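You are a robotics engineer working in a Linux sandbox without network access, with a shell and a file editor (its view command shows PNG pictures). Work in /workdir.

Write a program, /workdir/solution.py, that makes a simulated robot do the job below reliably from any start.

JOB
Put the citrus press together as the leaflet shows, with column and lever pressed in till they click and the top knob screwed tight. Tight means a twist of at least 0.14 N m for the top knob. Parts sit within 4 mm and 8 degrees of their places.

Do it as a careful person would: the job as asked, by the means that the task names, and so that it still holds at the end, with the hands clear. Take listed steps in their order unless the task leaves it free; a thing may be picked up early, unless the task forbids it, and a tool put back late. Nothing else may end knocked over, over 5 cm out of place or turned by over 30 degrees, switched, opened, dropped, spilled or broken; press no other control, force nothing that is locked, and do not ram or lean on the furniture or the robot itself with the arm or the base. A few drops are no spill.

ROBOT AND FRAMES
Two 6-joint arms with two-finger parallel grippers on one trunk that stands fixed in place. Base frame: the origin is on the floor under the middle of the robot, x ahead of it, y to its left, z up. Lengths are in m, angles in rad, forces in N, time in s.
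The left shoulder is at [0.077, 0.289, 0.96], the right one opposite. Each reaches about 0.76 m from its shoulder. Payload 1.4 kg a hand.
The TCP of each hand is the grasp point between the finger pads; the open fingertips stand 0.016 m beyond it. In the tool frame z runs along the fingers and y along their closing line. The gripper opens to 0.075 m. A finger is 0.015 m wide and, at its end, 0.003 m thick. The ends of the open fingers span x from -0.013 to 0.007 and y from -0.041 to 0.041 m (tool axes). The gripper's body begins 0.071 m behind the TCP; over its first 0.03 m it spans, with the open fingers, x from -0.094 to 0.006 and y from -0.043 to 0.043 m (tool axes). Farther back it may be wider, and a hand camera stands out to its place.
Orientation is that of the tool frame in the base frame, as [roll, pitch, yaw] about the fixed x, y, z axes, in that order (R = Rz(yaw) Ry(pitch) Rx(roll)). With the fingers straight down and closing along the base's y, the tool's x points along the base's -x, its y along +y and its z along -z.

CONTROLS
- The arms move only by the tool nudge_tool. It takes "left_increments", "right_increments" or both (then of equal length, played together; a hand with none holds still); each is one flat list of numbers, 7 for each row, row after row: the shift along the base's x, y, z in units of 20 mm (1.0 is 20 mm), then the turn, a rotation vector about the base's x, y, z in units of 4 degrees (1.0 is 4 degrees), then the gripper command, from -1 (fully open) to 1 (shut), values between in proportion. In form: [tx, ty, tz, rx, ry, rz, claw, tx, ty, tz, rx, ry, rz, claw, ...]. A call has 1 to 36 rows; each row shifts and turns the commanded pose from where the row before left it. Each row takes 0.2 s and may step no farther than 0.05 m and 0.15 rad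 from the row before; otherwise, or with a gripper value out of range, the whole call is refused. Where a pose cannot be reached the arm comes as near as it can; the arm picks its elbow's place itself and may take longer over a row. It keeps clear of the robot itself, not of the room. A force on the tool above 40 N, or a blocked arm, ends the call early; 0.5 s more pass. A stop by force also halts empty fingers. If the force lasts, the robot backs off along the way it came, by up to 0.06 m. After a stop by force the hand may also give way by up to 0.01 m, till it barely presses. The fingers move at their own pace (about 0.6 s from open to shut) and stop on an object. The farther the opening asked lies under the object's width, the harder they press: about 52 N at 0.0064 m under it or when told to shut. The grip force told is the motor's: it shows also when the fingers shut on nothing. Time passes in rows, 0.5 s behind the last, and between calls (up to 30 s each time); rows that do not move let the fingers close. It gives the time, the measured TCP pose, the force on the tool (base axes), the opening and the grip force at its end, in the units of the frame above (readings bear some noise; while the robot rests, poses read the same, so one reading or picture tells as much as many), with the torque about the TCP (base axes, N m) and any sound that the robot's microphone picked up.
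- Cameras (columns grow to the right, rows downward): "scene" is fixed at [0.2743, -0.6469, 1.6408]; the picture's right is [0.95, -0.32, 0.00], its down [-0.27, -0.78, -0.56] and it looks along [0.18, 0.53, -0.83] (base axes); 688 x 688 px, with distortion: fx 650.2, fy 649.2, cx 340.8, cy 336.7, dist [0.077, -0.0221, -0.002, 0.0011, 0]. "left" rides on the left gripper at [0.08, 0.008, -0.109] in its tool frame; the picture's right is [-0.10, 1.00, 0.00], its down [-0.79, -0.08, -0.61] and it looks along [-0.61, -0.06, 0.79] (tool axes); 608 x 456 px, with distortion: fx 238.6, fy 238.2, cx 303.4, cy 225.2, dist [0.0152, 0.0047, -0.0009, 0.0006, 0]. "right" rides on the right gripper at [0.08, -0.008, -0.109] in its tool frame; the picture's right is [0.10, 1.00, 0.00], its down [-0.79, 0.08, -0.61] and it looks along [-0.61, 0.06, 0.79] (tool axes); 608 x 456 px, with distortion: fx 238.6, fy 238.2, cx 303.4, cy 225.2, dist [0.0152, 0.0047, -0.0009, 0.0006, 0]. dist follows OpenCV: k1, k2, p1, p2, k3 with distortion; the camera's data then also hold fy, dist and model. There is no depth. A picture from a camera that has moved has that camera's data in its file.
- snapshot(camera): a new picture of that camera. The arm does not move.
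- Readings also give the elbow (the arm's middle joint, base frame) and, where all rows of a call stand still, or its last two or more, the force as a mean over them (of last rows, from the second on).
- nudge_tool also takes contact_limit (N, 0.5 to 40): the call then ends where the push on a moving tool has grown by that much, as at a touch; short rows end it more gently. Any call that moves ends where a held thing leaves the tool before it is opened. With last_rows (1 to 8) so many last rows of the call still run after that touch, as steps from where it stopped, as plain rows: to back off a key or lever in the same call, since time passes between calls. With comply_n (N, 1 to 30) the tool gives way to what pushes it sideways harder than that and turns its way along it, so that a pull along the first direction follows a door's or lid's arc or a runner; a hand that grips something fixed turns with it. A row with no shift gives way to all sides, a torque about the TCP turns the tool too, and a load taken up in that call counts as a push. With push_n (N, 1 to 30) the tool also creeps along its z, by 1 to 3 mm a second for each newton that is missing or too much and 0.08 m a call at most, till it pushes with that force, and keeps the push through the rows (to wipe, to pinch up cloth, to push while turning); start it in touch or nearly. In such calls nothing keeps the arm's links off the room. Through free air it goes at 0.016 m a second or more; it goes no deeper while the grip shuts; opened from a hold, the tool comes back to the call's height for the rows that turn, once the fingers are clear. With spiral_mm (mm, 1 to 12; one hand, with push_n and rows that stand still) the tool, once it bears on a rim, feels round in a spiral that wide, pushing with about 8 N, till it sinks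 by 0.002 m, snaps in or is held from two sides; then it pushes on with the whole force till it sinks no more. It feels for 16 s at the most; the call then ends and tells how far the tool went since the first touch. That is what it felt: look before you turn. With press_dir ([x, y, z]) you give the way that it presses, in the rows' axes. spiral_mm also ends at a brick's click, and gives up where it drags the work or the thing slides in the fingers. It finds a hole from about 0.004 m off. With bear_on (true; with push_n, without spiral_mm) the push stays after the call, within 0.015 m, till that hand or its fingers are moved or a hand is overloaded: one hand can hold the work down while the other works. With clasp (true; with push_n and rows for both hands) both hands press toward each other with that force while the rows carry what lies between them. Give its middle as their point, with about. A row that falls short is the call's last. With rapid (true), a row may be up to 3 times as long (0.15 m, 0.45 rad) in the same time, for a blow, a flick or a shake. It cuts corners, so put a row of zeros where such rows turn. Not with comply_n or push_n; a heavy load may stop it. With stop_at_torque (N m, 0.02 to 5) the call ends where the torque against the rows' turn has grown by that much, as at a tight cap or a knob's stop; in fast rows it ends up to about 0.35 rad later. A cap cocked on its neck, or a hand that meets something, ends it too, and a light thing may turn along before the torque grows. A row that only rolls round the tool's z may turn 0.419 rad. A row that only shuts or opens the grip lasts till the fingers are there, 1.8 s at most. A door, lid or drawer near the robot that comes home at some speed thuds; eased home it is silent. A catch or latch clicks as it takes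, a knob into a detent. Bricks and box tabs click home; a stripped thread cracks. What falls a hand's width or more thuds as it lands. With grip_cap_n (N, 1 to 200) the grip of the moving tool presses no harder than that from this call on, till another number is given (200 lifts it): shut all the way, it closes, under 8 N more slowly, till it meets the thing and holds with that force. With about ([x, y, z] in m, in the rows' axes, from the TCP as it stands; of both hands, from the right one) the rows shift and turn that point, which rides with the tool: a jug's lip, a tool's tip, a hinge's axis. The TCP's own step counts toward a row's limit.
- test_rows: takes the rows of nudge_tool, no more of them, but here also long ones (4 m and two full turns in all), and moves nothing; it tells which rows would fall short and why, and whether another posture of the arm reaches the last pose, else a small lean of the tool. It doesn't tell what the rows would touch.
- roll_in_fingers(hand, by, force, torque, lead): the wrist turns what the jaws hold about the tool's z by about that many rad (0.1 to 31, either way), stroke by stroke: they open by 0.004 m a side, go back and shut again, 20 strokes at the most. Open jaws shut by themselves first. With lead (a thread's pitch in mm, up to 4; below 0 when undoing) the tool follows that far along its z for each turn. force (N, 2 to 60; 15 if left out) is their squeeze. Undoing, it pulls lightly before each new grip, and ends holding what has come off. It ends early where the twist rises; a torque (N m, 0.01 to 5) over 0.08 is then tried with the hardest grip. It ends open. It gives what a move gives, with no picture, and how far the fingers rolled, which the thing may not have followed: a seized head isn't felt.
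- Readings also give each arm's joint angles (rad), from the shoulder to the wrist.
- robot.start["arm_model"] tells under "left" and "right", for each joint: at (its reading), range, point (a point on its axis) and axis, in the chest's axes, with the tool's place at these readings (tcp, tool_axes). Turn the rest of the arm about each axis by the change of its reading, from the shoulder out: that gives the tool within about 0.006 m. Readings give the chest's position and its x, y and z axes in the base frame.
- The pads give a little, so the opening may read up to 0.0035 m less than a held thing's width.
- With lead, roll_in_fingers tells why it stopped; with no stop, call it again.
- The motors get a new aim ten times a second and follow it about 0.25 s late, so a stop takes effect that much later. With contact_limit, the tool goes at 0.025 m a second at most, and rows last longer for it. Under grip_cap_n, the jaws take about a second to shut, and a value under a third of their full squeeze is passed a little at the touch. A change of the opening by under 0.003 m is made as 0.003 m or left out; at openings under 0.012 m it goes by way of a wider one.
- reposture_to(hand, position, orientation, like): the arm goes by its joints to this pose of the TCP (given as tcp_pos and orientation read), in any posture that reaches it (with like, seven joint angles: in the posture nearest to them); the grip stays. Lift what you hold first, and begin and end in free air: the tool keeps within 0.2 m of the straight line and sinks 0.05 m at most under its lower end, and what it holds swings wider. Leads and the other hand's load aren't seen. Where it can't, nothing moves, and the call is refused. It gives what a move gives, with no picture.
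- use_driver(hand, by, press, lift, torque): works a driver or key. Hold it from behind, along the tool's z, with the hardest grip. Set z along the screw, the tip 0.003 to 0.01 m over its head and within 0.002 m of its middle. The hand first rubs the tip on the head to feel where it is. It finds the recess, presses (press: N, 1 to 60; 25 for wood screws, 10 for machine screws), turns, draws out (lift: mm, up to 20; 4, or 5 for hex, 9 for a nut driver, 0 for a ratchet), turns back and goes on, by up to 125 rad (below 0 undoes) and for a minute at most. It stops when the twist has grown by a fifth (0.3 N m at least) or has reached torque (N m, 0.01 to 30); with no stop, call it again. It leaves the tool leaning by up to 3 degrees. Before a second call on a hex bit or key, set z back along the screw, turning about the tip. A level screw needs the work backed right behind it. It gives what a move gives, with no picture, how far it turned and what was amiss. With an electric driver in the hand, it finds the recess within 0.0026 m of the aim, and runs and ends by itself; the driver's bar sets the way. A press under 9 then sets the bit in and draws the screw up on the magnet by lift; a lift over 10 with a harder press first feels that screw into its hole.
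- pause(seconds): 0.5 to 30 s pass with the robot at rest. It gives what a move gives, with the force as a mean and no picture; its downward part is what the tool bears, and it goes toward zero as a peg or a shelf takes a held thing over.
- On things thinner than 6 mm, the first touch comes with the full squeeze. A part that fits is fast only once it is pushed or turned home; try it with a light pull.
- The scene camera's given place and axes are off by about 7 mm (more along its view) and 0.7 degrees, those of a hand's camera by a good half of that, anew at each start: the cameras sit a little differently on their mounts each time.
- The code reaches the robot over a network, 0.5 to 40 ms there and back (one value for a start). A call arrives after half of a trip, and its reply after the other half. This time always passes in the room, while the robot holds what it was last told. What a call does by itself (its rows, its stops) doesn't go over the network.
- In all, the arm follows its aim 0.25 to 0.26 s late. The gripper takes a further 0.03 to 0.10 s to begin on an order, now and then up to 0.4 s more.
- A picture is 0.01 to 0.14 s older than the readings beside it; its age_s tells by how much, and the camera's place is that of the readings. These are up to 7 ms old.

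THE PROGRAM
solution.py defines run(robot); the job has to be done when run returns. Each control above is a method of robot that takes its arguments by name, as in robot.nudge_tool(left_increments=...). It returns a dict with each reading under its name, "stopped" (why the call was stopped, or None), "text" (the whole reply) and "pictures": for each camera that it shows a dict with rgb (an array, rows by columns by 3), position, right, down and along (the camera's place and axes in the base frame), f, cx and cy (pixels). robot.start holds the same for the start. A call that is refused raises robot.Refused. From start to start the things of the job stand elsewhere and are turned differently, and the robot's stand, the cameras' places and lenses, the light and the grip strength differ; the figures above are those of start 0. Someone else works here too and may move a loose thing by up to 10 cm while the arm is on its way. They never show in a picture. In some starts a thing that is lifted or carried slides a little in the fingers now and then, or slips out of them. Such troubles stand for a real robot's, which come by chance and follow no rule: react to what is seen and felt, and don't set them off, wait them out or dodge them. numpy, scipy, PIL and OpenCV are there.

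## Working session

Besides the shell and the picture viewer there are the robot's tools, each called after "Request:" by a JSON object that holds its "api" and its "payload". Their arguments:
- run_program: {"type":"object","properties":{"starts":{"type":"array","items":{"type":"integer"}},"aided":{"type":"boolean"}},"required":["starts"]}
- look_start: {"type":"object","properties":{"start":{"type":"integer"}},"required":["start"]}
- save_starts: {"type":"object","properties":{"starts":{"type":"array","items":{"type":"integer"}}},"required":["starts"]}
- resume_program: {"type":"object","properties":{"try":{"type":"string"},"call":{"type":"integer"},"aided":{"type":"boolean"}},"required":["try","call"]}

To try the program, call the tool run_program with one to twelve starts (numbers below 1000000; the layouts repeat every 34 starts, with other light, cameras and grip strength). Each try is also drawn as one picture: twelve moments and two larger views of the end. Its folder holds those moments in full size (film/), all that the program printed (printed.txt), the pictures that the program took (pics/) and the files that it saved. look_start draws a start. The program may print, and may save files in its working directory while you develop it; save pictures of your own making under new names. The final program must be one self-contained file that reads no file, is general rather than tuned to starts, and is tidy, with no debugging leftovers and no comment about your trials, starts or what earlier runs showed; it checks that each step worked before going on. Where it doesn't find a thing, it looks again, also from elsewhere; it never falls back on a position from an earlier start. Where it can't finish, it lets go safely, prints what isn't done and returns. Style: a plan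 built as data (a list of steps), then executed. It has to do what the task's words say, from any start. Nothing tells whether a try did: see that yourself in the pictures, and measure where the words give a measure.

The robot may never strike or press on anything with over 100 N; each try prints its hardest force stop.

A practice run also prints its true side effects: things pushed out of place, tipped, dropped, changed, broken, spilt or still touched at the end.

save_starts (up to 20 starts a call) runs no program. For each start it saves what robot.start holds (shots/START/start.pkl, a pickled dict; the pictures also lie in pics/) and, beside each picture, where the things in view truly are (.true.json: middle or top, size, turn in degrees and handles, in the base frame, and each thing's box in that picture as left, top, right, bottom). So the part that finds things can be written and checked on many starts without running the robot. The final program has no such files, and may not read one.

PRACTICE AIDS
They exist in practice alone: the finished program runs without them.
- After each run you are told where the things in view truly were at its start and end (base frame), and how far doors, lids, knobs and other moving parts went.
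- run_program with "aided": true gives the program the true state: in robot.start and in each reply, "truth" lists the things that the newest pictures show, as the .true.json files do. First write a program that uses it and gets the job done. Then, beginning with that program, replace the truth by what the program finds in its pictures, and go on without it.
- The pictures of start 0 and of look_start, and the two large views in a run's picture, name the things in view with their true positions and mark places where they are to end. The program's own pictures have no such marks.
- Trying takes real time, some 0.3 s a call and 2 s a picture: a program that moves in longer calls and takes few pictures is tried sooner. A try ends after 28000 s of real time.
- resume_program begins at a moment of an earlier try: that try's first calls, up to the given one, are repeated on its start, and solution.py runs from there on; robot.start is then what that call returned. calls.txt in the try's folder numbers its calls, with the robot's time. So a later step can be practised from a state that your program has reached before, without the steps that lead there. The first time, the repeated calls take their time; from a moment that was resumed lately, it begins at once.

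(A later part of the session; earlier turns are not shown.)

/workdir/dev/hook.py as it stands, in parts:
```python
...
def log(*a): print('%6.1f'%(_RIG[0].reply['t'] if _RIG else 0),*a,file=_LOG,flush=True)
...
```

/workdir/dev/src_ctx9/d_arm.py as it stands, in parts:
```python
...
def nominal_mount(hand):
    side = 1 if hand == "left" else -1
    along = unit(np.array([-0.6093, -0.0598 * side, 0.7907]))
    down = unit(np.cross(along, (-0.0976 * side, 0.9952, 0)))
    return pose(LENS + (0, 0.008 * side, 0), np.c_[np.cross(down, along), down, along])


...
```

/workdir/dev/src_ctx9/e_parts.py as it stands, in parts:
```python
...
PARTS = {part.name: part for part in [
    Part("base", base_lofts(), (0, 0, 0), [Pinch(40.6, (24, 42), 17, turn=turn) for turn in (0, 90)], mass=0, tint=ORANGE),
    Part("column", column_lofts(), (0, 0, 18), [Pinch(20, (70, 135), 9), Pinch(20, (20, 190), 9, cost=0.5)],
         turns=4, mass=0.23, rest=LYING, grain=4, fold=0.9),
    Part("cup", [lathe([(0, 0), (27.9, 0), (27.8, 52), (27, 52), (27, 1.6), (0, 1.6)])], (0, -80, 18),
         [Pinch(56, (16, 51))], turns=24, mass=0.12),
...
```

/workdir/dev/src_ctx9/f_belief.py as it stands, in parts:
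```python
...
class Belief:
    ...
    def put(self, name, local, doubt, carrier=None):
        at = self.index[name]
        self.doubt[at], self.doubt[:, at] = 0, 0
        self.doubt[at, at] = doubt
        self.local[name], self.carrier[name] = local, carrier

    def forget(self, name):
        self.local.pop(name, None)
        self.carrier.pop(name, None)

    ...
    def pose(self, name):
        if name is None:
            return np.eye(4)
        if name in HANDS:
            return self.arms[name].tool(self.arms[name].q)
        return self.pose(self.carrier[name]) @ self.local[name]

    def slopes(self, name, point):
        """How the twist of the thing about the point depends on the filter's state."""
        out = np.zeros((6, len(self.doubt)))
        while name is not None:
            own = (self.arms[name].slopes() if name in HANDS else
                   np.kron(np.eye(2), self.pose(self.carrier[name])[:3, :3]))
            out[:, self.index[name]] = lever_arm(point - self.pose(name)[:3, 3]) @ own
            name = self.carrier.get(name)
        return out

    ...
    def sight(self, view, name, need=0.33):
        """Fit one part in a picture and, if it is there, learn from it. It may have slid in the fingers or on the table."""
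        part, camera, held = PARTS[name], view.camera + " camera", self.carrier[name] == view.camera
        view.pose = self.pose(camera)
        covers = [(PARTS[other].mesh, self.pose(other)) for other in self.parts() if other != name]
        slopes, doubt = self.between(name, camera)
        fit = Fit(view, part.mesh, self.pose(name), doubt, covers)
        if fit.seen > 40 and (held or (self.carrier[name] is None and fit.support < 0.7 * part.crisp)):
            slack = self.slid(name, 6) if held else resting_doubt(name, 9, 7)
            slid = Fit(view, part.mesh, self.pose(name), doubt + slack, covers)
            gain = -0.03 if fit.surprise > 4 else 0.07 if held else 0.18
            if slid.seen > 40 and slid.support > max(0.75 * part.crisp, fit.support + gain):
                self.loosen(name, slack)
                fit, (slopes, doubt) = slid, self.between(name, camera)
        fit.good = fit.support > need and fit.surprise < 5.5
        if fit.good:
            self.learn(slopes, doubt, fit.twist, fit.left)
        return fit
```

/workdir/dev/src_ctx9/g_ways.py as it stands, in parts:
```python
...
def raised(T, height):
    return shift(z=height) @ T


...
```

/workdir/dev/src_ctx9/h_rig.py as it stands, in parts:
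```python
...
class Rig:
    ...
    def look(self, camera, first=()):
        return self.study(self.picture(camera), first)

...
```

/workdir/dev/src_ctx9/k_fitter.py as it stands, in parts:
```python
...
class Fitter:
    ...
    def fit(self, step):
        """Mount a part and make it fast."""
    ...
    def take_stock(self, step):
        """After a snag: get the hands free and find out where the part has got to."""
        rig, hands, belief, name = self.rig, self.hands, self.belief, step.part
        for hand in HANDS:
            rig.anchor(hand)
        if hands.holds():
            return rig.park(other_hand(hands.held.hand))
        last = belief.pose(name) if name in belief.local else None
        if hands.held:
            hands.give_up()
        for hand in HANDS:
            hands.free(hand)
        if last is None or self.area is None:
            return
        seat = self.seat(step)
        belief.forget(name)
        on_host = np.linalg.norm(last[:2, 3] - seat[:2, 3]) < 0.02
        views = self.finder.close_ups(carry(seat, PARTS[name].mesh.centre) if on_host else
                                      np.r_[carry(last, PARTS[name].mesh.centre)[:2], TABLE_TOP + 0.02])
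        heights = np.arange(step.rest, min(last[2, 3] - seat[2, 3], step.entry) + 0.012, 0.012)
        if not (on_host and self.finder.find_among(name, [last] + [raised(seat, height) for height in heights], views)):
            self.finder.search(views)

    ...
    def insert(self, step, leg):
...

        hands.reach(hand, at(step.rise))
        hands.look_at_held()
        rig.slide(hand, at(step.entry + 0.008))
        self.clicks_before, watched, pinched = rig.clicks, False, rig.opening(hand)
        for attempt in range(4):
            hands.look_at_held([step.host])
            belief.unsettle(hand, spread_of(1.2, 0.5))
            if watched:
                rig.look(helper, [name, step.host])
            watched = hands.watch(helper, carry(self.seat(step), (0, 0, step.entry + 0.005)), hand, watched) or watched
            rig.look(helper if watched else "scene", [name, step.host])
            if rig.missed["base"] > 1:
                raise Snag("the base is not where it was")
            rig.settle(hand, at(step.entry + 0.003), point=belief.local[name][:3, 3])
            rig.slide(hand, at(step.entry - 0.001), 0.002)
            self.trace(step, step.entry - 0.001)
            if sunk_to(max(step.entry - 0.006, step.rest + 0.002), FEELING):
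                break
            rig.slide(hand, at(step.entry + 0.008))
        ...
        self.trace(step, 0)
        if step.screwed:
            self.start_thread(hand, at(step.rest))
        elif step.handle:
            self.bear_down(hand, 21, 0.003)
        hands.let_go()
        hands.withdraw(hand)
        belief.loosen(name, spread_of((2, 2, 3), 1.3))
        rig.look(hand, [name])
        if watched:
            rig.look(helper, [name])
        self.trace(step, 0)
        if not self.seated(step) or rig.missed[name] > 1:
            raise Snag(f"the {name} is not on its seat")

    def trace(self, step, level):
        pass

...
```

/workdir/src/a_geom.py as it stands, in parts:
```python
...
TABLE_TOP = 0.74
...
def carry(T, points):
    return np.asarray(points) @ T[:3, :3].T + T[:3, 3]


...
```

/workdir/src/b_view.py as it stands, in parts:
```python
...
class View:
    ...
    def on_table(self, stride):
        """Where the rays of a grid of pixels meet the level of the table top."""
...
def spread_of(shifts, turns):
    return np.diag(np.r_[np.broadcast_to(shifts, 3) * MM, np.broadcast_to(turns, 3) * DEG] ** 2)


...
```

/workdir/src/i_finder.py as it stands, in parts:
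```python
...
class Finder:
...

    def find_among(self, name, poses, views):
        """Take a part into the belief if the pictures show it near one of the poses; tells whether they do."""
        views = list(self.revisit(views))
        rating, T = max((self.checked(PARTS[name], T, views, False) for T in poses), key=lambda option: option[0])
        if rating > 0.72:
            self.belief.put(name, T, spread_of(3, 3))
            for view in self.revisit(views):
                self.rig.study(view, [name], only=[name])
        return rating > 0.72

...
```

View /workdir/v/a.png

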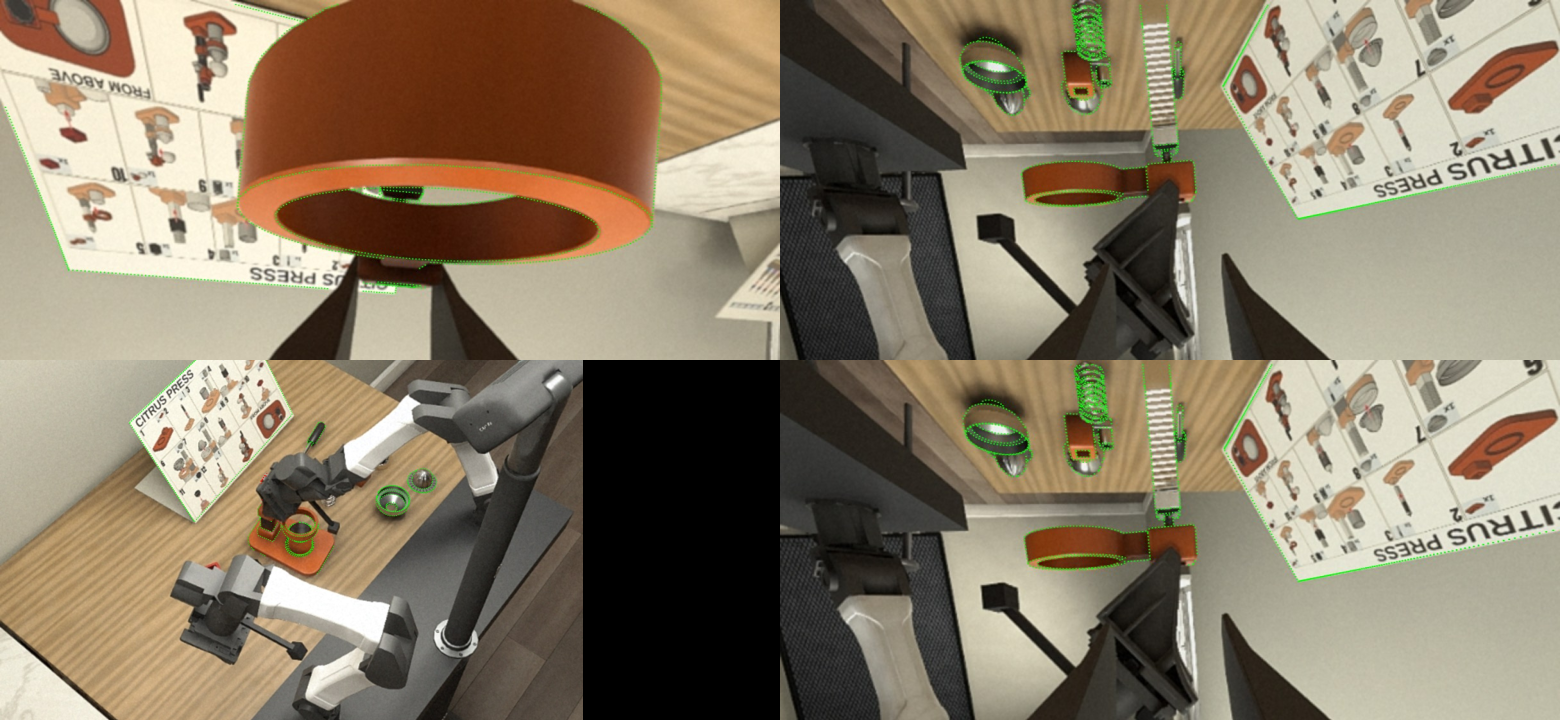

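```bash
cd /workdir; cat src/c_hand.py; sed -n 1,141p src/d_arm.py | grep -n "gripper_balls" ; grep -n "def gripper_balls" -A32 src/*.py | cut -d- -f3- | head -60
```

```text
# ---------------------------------------------------------------- the gripper as the cameras see it

def finger_loft(side, carries_slide, opening=0.0):
    """One finger in the tool frame; its sections are z, inner y, outer y and rear x."""
    root = [(-67.5, 5.2, 22.8, -85), (-48.9, 3.7, 22.8, -75)] if carries_slide else [
        (-60.5, 5.2, 25, -85), (-52.3, 5.1, 24.9, -75)]
    rings = []
    for z, inner, outer, rear in root + [(-30, 1.63, 15.35, -45.3), (-10.6, 0.53, 7.28, -28.9), (16, -0.36, 2.6, -5.2)]:
        ring = np.array([(6.8, inner, z), (6.8, outer, z), (rear, outer if z < -55 else inner + 2.6, z), (rear, inner, z)])
        rings.append(((ring + (0, opening / 2, 0)) * [1, side, 1])[::side])
    return capped(rings)


@lru_cache(None)
def gripper_meshes(hand, opening):
    """The fingers at an opening in mm, and the rest of the gripper."""
    side = 1 if hand == "left" else -1
    blocks = [(8, 19.9, -1.4, side * (opening / 2 - 14.9), -75.5, -62.4), (40, 40.2, -41.2, 2.9 * side, -110, -68.9),
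              (48, 48, -46, 0, -105, -72)]
    return (Mesh(*(finger_loft(s, s == side, opening) for s in (-1, 1))),
            Mesh(*(capped([oblong(hx, hy, 0, z, x, y, facets=1) for z in heights]) for hx, hy, x, y, *heights in blocks)))
129:def gripper_balls(opening, fine):
src/d_arm.py:129:def gripper_balls(opening, fine):
    """Points on the fingers, the gripper's body and its camera in the tool frame, and a radius for each."""
    finger = finger_points((16, 12.5, 9, 5, 1, -3, -8, -13, -19, -26, -34, -42, -49, -60) if fine else (16, 2, -25, -49))
    finger = (finger if fine else finger[np.r_[0:2, 6:10, 18:22, 34:38, 50:52]]) + (0, opening / 2, 0)
    wide = max(0.043, opening / 2 + 0.025)
    body = [(x, y, -0.071) for x in np.linspace(-0.094, 0.006, 11 if fine else 3) for y in np.linspace(-0.043, 0.043, 11 if fine else 7)]
    body += [(x, y, z) for x in (-0.094, -0.044, 0.006) for y in (-wide, -0.02, 0, 0.02, wide) for z in (-0.075, -0.101)[:1 + fine]]
    mount = nominal_mount("left")
    camera = carry(mount, list(itertools.product((-0.011, 0.011), (-0.011, 0.011), (-0.025, -0.003))))
    camera = np.vstack([camera, camera * (1, -1, 1)])
    bar = [(x, 0, -0.124) for x in np.linspace(0, 0.085, 7)]
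    points = np.vstack([finger, finger * (1, -1, 1), body, camera, bar])
    return points, np.r_[np.zeros(len(points) - 23), np.full(16, 0.003), np.full(7, 0.009)]
```

```bash
cd /workdir; ls runs/044_start25/pics | sed -n 1,400p | grep -E "^(17[0-9]|19[0-9]|20[0-9])" | head; python - <<'E'
import cv2,numpy as np,pickle
a=pickle.load(open('runs/044_start25/o/0175_left.pkl','rb'))[1]
b=cv2.imread('runs/044_start25/film/05_327s.png'); print(b.shape)
a=cv2.resize(a[100:400,180:480,::-1],None,fx=3,fy=3,interpolation=cv2.INTER_CUBIC)
a=(255*(a/255.)**0.55).astype(np.uint8)
cv2.imwrite('v/a.png',a)
E
```

```text
170_left.json
170_left.png
173_left.json
173_left.png
195_right.json
195_right.png
197_right.json
197_right.png
199_right.json
199_right.png
(400, 640, 3)
```

View /workdir/v/a.png

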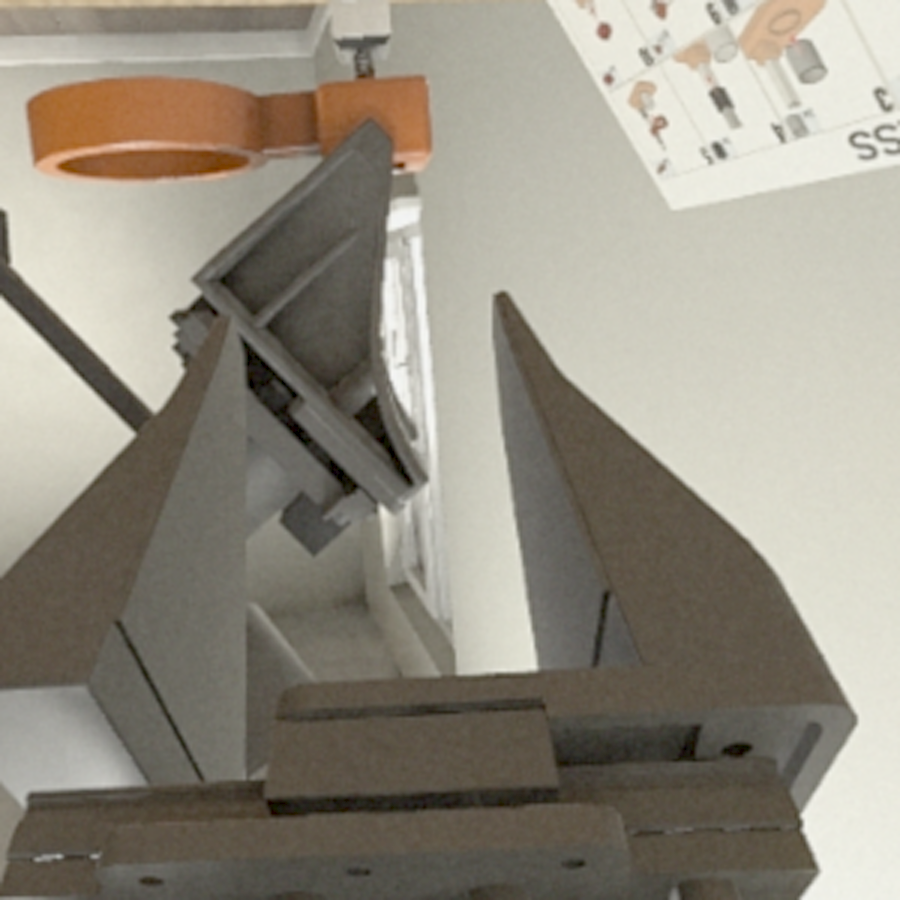

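```bash
cd /workdir; python - <<'E'
import re
def sub(f,a,b):
    s=open('src/'+f).read(); assert s.count(a)==1,(f,a,s.count(a)); open('src/'+f,'w').write(s.replace(a,b))
sub('d_arm.py','''    mount = nominal_mount("left")
    camera = carry(mount''','''    body += [(x, y, -0.062) for x in (-0.094, -0.079, -0.009, 0.006) for y in np.linspace(-0.5, 0.5, 9 * fine) * opening]
    mount = nominal_mount("left")
    camera = carry(mount''')
sub('d_arm.py',"Points on the fingers, the gripper's body and its camera","Points on the fingers, the gripper's body, its slides and its camera")
sub('f_belief.py','''        if fit.seen > 40 and (held or (self.carrier[name] is None and fit.support < 0.7 * part.crisp)):''',
'''        if fit.seen > 40 and (held or (self.on_table(name) and fit.support < 0.7 * part.crisp)):''')
sub('f_belief.py','''    def slopes(self, name, point):
        """How the twist of the thing''','''    def on_table(self, name):
        return self.carrier[name] is None and carry(self.pose(name), PARTS[name].hull)[:, 2].min() < TABLE_TOP + 0.008

    def slopes(self, name, point):
        """How the twist of the thing''')
sub('k_fitter.py','''        rig.look(hand, [name])
        if watched:
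            rig.look(helper, [name])
        self.trace(step, 0)''','''        if watched:
            rig.look(helper, [name])
        rig.look(hand, [name])
        self.trace(step, 0)''')
sub('k_fitter.py','''        if last is None or self.area is None:
            return
        seat = self.seat(step)
        belief.forget(name)
        on_host = np.linalg.norm(last[:2, 3] - seat[:2, 3]) < 0.02
''','''        if self.area is None or "base" not in belief.local:
            return
        seat, lost = self.seat(step), last is None
        last = raised(seat, step.entry) if lost else last
        belief.forget(name)
        on_host = np.linalg.norm(last[:2, 3] - seat[:2, 3]) < 0.05
''')
sub('k_fitter.py','''        if not (on_host and self.finder.find_among(name, [last] + [raised(seat, height) for height in heights], views)):''',
'''        poses = [last] + [raised(seat, height) for height in heights]
        if not (on_host and self.finder.find_among(name, poses, views, 0.6 if lost else 0.72)):''')
sub('i_finder.py','def find_among(self, name, poses, views):','def find_among(self, name, poses, views, need):')
sub('i_finder.py','''        if rating > 0.72:
            self.belief.put(name, T, spread_of(3, 3))''','''        log('among',name,rating)
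        if rating > need:
            self.belief.put(name, T, spread_of(3, 3))''')
sub('i_finder.py','return rating > 0.72','return rating > need')
E
echo h6 > dev/gkey; time python dev/build.py hook; cat dev/t9.py
```

```text
2651 lines
from lib import *
import resource
cached()
def world(s):
    B=Belief(); L=layout(s)
    for h in HANDS: B.moved(h,PARKED[h])
    for n,T in L.items(): B.put(n,T,np.eye(6))
    area=cv2.convexHull(np.vstack([carry(B.pose(n),PARTS[n].hull)[:,:2] for n in PARTS if n!='leaflet']).astype(np.float32))[:,0]
    return B,area
def tell(n,leg): return f'{n} {leg.hand[0]}{leg.cost:.1f}{"" if leg.final else "T"}'+(f' sk{leg.skew/DEG:.0f}' if leg.skew else '')+(' side' if not leg.final and abs(leg.goal[2,2]-PARTS[n].rest[2,2])>.5 else '')
if __name__=='__main__':
  for s in map(int,sys.argv[1:]):
    B,area=world(s); out=[]; t=time.time(); seat=lambda n:B.pose('base')@PARTS[n].seat
    for k,st in enumerate(STEPS[1:],1):
        n=st.part; W=Ways(B,n,seat(n),st.rise,area,coming=[(PARTS[x.part],seat(x.part)) for x in STEPS[:k]])
        if W.gets_cut_off():
            leg=W.best(False); out.append('STAGE '+(tell(n,leg) if leg else n+' none'))
            if leg: B.put(n,leg.goal,np.eye(6))
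    for st in STEPS:
        n=st.part; W=Ways(B,n,seat(n),st.rise,area); leg=W.best()
        if leg is None:
            out.append(n+' NONE:'+' '.join(h[0]+('p' if len(cheapest_grasps(W.price,[W.sources[i]])[0]) else '-')+('g' if len(cheapest_grasps(W.price,[W.sinks[i]])[0]) else '-') for i,h in enumerate(HANDS)))
        elif leg.cost>3.5 or not leg.final: out.append(tell(n,leg))
        B.put(n,seat(n),np.eye(6))
    print(s,' | '.join(out),'(%ds %dMB)'%(time.time()-t,resource.getrusage(0).ru_maxrss//1024),flush=True)
real	1m9.825s
user	1m18.511s
sys	0m4.468s
```

```bash
cd /workdir/dev; nproc; free -g | head -2; (for g in "0 4 8 12 16 20 24 28 32" "1 5 9 13 17 21 25 29 33" "2 6 10 14 18 22 26 30" "3 7 11 15 19 23 27 31"; do OMP_NUM_THREADS=1 OPENBLAS_NUM_THREADS=1 python t9.py $g & done; wait) 2>&1 | sort -n
```

```text
2
               total        used        free      shared  buff/cache   available
Mem:               3           0           3           0           0           3
0 STAGE knob r4.7T | STAGE lever r5.7T (47s 189MB)
1 STAGE buffer none | STAGE lever none | ring arm r4.6T | buffer r7.9T sk-12 | lever r7.9T sk-36 (71s 187MB)
2  (23s 154MB)
3  (27s 153MB)
4 ring arm l4.3T (24s 189MB)
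5 ring arm l4.0T (30s 187MB)
6  (24s 154MB)
7 STAGE lever r5.6T (48s 194MB)
8 STAGE lever r5.7T | buffer l6.0T (50s 191MB)
9 STAGE buffer l6.1T side (35s 187MB)
10 STAGE lever r5.6T | spring l1.6T (40s 190MB)
11 head r2.3T (26s 194MB)
12 ring arm l4.2T (29s 191MB)
13 ring arm r4.3T (27s 187MB)
14 STAGE lever r5.8T | ring arm l4.0T | head r2.0T (54s 190MB)
15 STAGE lever none | head r2.4T | buffer l5.3T | lever NONE:l-g r-g (58s 194MB)
16 STAGE lever r4.9T (41s 191MB)
17 spacer r3.0T | ring arm r3.8 (31s 187MB)
18  (30s 190MB)
19 ring arm l3.8T (36s 194MB)
20 ring arm l4.1T | head r2.3T (34s 191MB)
21 STAGE spacer r3.0T | STAGE buffer l6.8T | STAGE lever r6.5T | head r2.3T (46s 187MB)
22  (32s 190MB)
23 ring arm l3.9T (31s 194MB)
24 head r2.2T (27s 191MB)
25 ring arm l3.8T (30s 187MB)
26  (24s 190MB)
27  (22s 194MB)
28 STAGE buffer r6.2T side | STAGE lever r6.5T | ring arm l4.0T | head r2.2T (37s 191MB)
29 STAGE lever r8.7T sk-36 | spacer l3.2T side | ring arm l3.7 | head NONE:l-g rpg | buffer l5.8T side | knob NONE:l-g rpg (32s 188MB)
30 head r2.4T (24s 190MB)
31 STAGE lever r5.9T | ring arm l4.1T (36s 194MB)
32 ring arm l4.3T | head r2.3T (15s 191MB)
33 STAGE lever r4.8T (14s 188MB)
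```

Request:
{"api": "run_program", "payload": {"starts": [61,64,65,66,67,53,19,59]}}

```text
start 61: the program ran to its end; ended at 931 s after 530 calls; force stops 0; side effects: none; picture: runs/045_start61/film.png
truly, at the start (base frame, m): press base middle [0.489, -0.041, 0.762], turned -95.0 degrees; juice cup middle [0.412, -0.26, 0.766], turned -169.0 degrees; square spacer middle [0.465, 0.135, 0.76], turned -168.0 degrees; ring arm middle [0.582, 0.25, 0.753], turned 35.0 degrees; juice funnel middle [0.311, -0.214, 0.761], turned 3.0 degrees; strainer cone middle [0.322, -0.371, 0.76], turned 136.0 degrees; return spring middle [0.616, -0.18, 0.764], turned 71.0 degrees; press head middle [0.464, -0.423, 0.762], turned -161.0 degrees; rubber buffer middle [0.547, 0.113, 0.748], turned 68.0 degrees; square column middle [0.314, 0.103, 0.75], turned 90.0 degrees; top knob middle [0.673, -0.273, 0.752], turned -174.0 degrees; press lever middle [0.562, -0.406, 0.751], turned 177.0 degrees
truly, at the end (base frame, m): press base middle [0.49, -0.041, 0.762], turned -95.0 degrees; juice cup middle [0.464, -0.039, 0.784], turned -148.0 degrees; square spacer middle [0.545, -0.046, 0.805], turned 175.0 degrees; ring arm middle [0.494, -0.041, 0.837], turned -95.0 degrees; juice funnel middle [0.464, -0.04, 0.837], turned 28.0 degrees; strainer cone middle [0.463, -0.041, 0.866], turned 147.0 degrees; return spring middle [0.544, -0.046, 0.876], turned 69.0 degrees; press head middle [0.497, -0.049, 0.922], turned -96.0 degrees; rubber buffer middle [0.544, -0.046, 0.954], turned 84.0 degrees; square column middle [0.544, -0.046, 0.866], turned -6.0 degrees; top knob middle [0.544, -0.046, 0.974], turned -160.0 degrees; press lever middle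 [0.539, -0.085, 0.983], turned 4.0 degrees

start 64: the program ran to its end; ended at 654 s after 308 calls; force stops 0; side effects: press spacer on the floor; press cup is still touched; picture: runs/045_start64/film.png
truly, at the start (base frame, m): press base middle [0.455, -0.196, 0.762], turned -166.0 degrees; juice cup middle [0.291, -0.458, 0.766], turned 100.0 degrees; square spacer middle [0.372, 0.263, 0.76], turned -65.0 degrees; ring arm middle [0.289, -0.075, 0.753], turned -10.0 degrees; juice funnel middle [0.262, -0.223, 0.761], turned 105.0 degrees; strainer cone middle [0.288, -0.349, 0.76], turned 2.0 degrees; return spring middle [0.399, 0.164, 0.764], turned 93.0 degrees; press head middle [0.395, -0.45, 0.762], turned -1.0 degrees; rubber buffer middle [0.452, 0.054, 0.748], turned -63.0 degrees; square column middle [0.263, 0.141, 0.75], turned 76.0 degrees; top knob middle [0.532, -0.034, 0.752], turned 150.0 degrees; press lever middle [0.521, -0.401, 0.751], turned -157.0 degrees; press leaflet middle [0.763, -0.103, 0.873], turned -90.0 degrees
truly, at the end (base frame, m): press base middle [0.455, -0.196, 0.762], turned -166.0 degrees; juice cup middle [0.203, -0.351, 1.011], turned 105.0 degrees; ring arm middle [0.289, -0.075, 0.753], turned -10.0 degrees; juice funnel middle [0.262, -0.223, 0.761], turned 105.0 degrees; strainer cone middle [0.288, -0.349, 0.76], turned 2.0 degrees; return spring middle [0.395, 0.163, 0.764], turned 97.0 degrees; press head middle [0.395, -0.45, 0.762], turned -1.0 degrees; rubber buffer middle [0.435, 0.093, 0.748], turned -19.0 degrees; square column middle [0.469, -0.249, 0.866], turned -78.0 degrees; top knob middle [0.532, -0.034, 0.752], turned 150.0 degrees; press lever middle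 [0.521, -0.401, 0.751], turned -157.0 degrees
column: the column slipped out of the fingers
spacer: the spacer is not where it was
spacer: the spacer is not where it was
spacer: the spacer is not where it was
spacer: the spacer is not where it was
spacer: the spacer is not where it was
spacer: the spacer is not where it was
spacer: the spacer is not where it was
spacer: the spacer is not where it was
Stopped: the spacer gives too much trouble. Not mounted: spacer, ring arm, funnel, strainer, spring, head, buffer, knob, lever.

start 65: the program ran to its end; ended at 1158 s after 688 calls; force stops 0; side effects: none; picture: runs/045_start65/film.png
truly, at the start (base frame, m): press base middle [0.529, -0.163, 0.762], turned -99.0 degrees; juice cup middle [0.32, -0.448, 0.766], turned -78.0 degrees; square spacer middle [0.402, 0.154, 0.76], turned 135.0 degrees; ring arm middle [0.559, 0.132, 0.753], turned 86.0 degrees; juice funnel middle [0.323, -0.333, 0.761], turned 88.0 degrees; strainer cone middle [0.333, -0.168, 0.76], turned 141.0 degrees; return spring middle [0.465, -0.004, 0.764], turned -112.0 degrees; press head middle [0.452, -0.371, 0.762], turned -178.0 degrees; rubber buffer middle [0.352, -0.075, 0.748], turned 98.0 degrees; square column middle [0.331, 0.089, 0.75], turned 88.0 degrees; top knob middle [0.528, -0.486, 0.752], turned 77.0 degrees; press lever middle [0.621, -0.449, 0.751], turned 162.0 degrees
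truly, at the end (base frame, m): press base middle [0.529, -0.163, 0.762], turned -99.0 degrees; juice cup middle [0.503, -0.159, 0.784], turned -7.0 degrees; square spacer middle [0.584, -0.172, 0.805], turned 81.0 degrees; ring arm middle [0.534, -0.162, 0.837], turned -101.0 degrees; juice funnel middle [0.506, -0.157, 0.837], turned 52.0 degrees; strainer cone middle [0.507, -0.157, 0.866], turned 130.0 degrees; return spring middle [0.584, -0.172, 0.876], turned -167.0 degrees; press head middle [0.536, -0.17, 0.922], turned -101.0 degrees; rubber buffer middle [0.584, -0.172, 0.954], turned 79.0 degrees; square column middle [0.584, -0.172, 0.866], turned -11.0 degrees; top knob middle [0.583, -0.172, 0.974], turned 109.0 degrees; press lever middle [0.575, -0.209, 0.983], turned -23.0 degrees
head: the head slipped out of the fingers

start 66: the program ran to its end; ended at 1078 s after 553 calls; force stops 0; side effects: none; picture: runs/045_start66/film.png
truly, at the start (base frame, m): press base middle [0.36, -0.184, 0.762], turned -79.0 degrees; juice cup middle [0.485, -0.012, 0.766], turned 10.0 degrees; square spacer middle [0.218, -0.093, 0.76], turned 42.0 degrees; ring arm middle [0.464, 0.311, 0.753], turned 140.0 degrees; juice funnel middle [0.357, 0.095, 0.761], turned 12.0 degrees; strainer cone middle [0.258, -0.365, 0.76], turned 161.0 degrees; return spring middle [0.555, 0.181, 0.764], turned -14.0 degrees; press head middle [0.399, -0.364, 0.762], turned 120.0 degrees; rubber buffer middle [0.561, 0.042, 0.748], turned -135.0 degrees; square column middle [0.268, 0.115, 0.75], turned 87.0 degrees; top knob middle [0.369, -0.05, 0.752], turned -100.0 degrees; press lever middle [0.554, -0.329, 0.751], turned -160.0 degrees
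truly, at the end (base frame, m): press base middle [0.36, -0.184, 0.762], turned -79.0 degrees; juice cup middle [0.336, -0.19, 0.784], turned 9.0 degrees; square spacer middle [0.414, -0.173, 0.805], turned 101.0 degrees; ring arm middle [0.364, -0.183, 0.837], turned -79.0 degrees; juice funnel middle [0.334, -0.189, 0.837], turned -19.0 degrees; strainer cone middle [0.334, -0.189, 0.866], turned 143.0 degrees; return spring middle [0.414, -0.173, 0.876], turned -36.0 degrees; press head middle [0.37, -0.19, 0.922], turned -79.0 degrees; rubber buffer middle [0.414, -0.173, 0.953], turned -169.0 degrees; square column middle [0.414, -0.173, 0.866], turned -79.0 degrees; top knob middle [0.414, -0.173, 0.974], turned -123.0 degrees; press lever middle [0.42, -0.211, 0.983], turned 25.0 degrees
head: the head is not where it was

start 67: the program ran to its end; ended at 1003 s after 563 calls; force stops 0; side effects: none; picture: runs/045_start67/film.png
truly, at the start (base frame, m): press base middle [0.527, -0.156, 0.762], turned 159.0 degrees; juice cup middle [0.376, -0.121, 0.766], turned -25.0 degrees; square spacer middle [0.353, -0.045, 0.76], turned -176.0 degrees; ring arm middle [0.473, 0.139, 0.753], turned 112.0 degrees; juice funnel middle [0.341, -0.239, 0.761], turned -15.0 degrees; strainer cone middle [0.266, -0.406, 0.76], turned 13.0 degrees; return spring middle [0.643, 0.268, 0.764], turned -177.0 degrees; press head middle [0.428, -0.401, 0.762], turned -8.0 degrees; rubber buffer middle [0.393, 0.267, 0.748], turned 126.0 degrees; square column middle [0.275, 0.19, 0.75], turned 83.0 degrees; top knob middle [0.284, -0.068, 0.752], turned 31.0 degrees; press lever middle [0.601, -0.377, 0.751], turned 170.0 degrees
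truly, at the end (base frame, m): press base middle [0.527, -0.156, 0.762], turned 159.0 degrees; juice cup middle [0.536, -0.133, 0.784], turned -21.0 degrees; square spacer middle [0.508, -0.208, 0.805], turned 159.0 degrees; ring arm middle [0.526, -0.16, 0.837], turned 159.0 degrees; juice funnel middle [0.535, -0.133, 0.837], turned 7.0 degrees; strainer cone middle [0.536, -0.132, 0.866], turned 131.0 degrees; return spring middle [0.508, -0.208, 0.876], turned 141.0 degrees; press head middle [0.518, -0.162, 0.922], turned 159.0 degrees; rubber buffer middle [0.508, -0.207, 0.954], turned 69.0 degrees; square column middle [0.508, -0.208, 0.866], turned -21.0 degrees; top knob middle [0.508, -0.208, 0.974], turned -20.0 degrees; press lever middle [0.472, -0.192, 0.983], turned -83.0 degrees
column: the column is not where it was

start 53: the program ran to its end; ended at 994 s after 548 calls; force stops 0; side effects: none; picture: runs/045_start53/film.png
truly, at the start (base frame, m): press base middle [0.346, -0.137, 0.762], turned -91.0 degrees; juice cup middle [0.516, -0.209, 0.766], turned 11.0 degrees; square spacer middle [0.517, 0.216, 0.76], turned -57.0 degrees; ring arm middle [0.407, 0.114, 0.753], turned 86.0 degrees; juice funnel middle [0.214, -0.313, 0.761], turned -88.0 degrees; strainer cone middle [0.213, -0.415, 0.76], turned -10.0 degrees; return spring middle [0.474, 0.015, 0.764], turned -11.0 degrees; press head middle [0.367, -0.401, 0.762], turned -6.0 degrees; rubber buffer middle [0.493, -0.074, 0.748], turned -66.0 degrees; square column middle [0.222, 0.11, 0.75], turned 95.0 degrees; top knob middle [0.377, 0.009, 0.752], turned 57.0 degrees; press lever middle [0.459, -0.417, 0.751], turned -168.0 degrees
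truly, at the end (base frame, m): press base middle [0.346, -0.137, 0.762], turned -91.0 degrees; juice cup middle [0.32, -0.137, 0.784], turned 42.0 degrees; square spacer middle [0.401, -0.137, 0.805], turned -91.0 degrees; ring arm middle [0.35, -0.137, 0.837], turned -91.0 degrees; juice funnel middle [0.321, -0.137, 0.837], turned -62.0 degrees; strainer cone middle [0.322, -0.137, 0.866], turned -174.0 degrees; return spring middle [0.401, -0.138, 0.876], turned -63.0 degrees; press head middle [0.354, -0.144, 0.922], turned -91.0 degrees; rubber buffer middle [0.401, -0.137, 0.954], turned 179.0 degrees; square column middle [0.4, -0.138, 0.866], turned -91.0 degrees; top knob middle [0.4, -0.138, 0.974], turned 38.0 degrees; press lever middle [0.399, -0.176, 0.983], turned 51.0 degrees
cup: the cup slipped out of the fingers

start 19: the program ran to its end; ended at 1050 s after 582 calls; force stops 0; side effects: none; picture: runs/045_start19/film.png
truly, at the start (base frame, m): press base middle [0.346, -0.137, 0.762], turned -91.0 degrees; juice cup middle [0.516, -0.209, 0.766], turned 11.0 degrees; square spacer middle [0.517, 0.217, 0.76], turned -57.0 degrees; ring arm middle [0.407, 0.114, 0.753], turned 86.0 degrees; juice funnel middle [0.214, -0.313, 0.761], turned -88.0 degrees; strainer cone middle [0.213, -0.415, 0.76], turned -10.0 degrees; return spring middle [0.474, 0.015, 0.764], turned -11.0 degrees; press head middle [0.367, -0.4, 0.762], turned -6.0 degrees; rubber buffer middle [0.493, -0.074, 0.748], turned -66.0 degrees; square column middle [0.222, 0.11, 0.75], turned 95.0 degrees; top knob middle [0.377, 0.009, 0.752], turned 57.0 degrees; press lever middle [0.46, -0.417, 0.751], turned -168.0 degrees; press leaflet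 middle [0.696, -0.107, 0.873], turned -91.0 degrees
truly, at the end (base frame, m): press base middle [0.346, -0.137, 0.762], turned -91.0 degrees; juice cup middle [0.32, -0.138, 0.784], turned 42.0 degrees; square spacer middle [0.401, -0.138, 0.805], turned -91.0 degrees; ring arm middle [0.35, -0.137, 0.837], turned -91.0 degrees; juice funnel middle [0.321, -0.135, 0.837], turned 31.0 degrees; strainer cone middle [0.32, -0.135, 0.866], turned -163.0 degrees; return spring middle [0.401, -0.138, 0.876], turned -37.0 degrees; press head middle [0.354, -0.144, 0.922], turned -91.0 degrees; rubber buffer middle [0.4, -0.138, 0.953], turned 179.0 degrees; square column middle [0.401, -0.138, 0.866], turned -91.0 degrees; top knob middle [0.401, -0.138, 0.974], turned 56.0 degrees; press lever middle [0.398, -0.176, 0.983], turned 38.0 degrees; mint bottle middle [0.44, 0.655, 0.81], turned -55.0 degrees
funnel: stopped in row 5 (left hand): the held thing left the tool; the commanded pose is now the measured one

start 59: the program ran to its end; ended at 1018 s after 544 calls; force stops 0; side effects: none; picture: runs/045_start59/film.png
truly, at the start (base frame, m): press base middle [0.405, -0.028, 0.762], turned -78.0 degrees; juice cup middle [0.235, 0.02, 0.766], turned 165.0 degrees; square spacer middle [0.566, -0.063, 0.76], turned -66.0 degrees; ring arm middle [0.506, 0.358, 0.753], turned 123.0 degrees; juice funnel middle [0.28, -0.265, 0.761], turned -168.0 degrees; strainer cone middle [0.269, -0.381, 0.76], turned 10.0 degrees; return spring middle [0.414, -0.189, 0.764], turned 95.0 degrees; press head middle [0.402, -0.337, 0.762], turned 1.0 degrees; rubber buffer middle [0.494, 0.144, 0.748], turned 64.0 degrees; square column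 middle [0.277, 0.251, 0.75], turned 111.0 degrees; top knob middle [0.377, 0.134, 0.752], turned 46.0 degrees; press lever middle [0.557, -0.3, 0.751], turned -167.0 degrees
truly, at the end (base frame, m): press base middle [0.405, -0.028, 0.762], turned -78.0 degrees; juice cup middle [0.381, -0.034, 0.784], turned 114.0 degrees; square spacer middle [0.459, -0.016, 0.805], turned -76.0 degrees; ring arm middle [0.409, -0.028, 0.837], turned -76.0 degrees; juice funnel middle [0.381, -0.036, 0.837], turned -112.0 degrees; strainer cone middle [0.38, -0.037, 0.866], turned 110.0 degrees; return spring middle [0.459, -0.016, 0.876], turned 91.0 degrees; press head middle [0.415, -0.035, 0.922], turned -76.0 degrees; rubber buffer middle [0.459, -0.017, 0.954], turned 14.0 degrees; square column middle [0.459, -0.017, 0.866], turned -76.0 degrees; top knob middle [0.459, -0.017, 0.974], turned 16.0 degrees; press lever middle [0.467, -0.055, 0.983], turned 52.0 degrees
funnel: the funnel is not where it was
```

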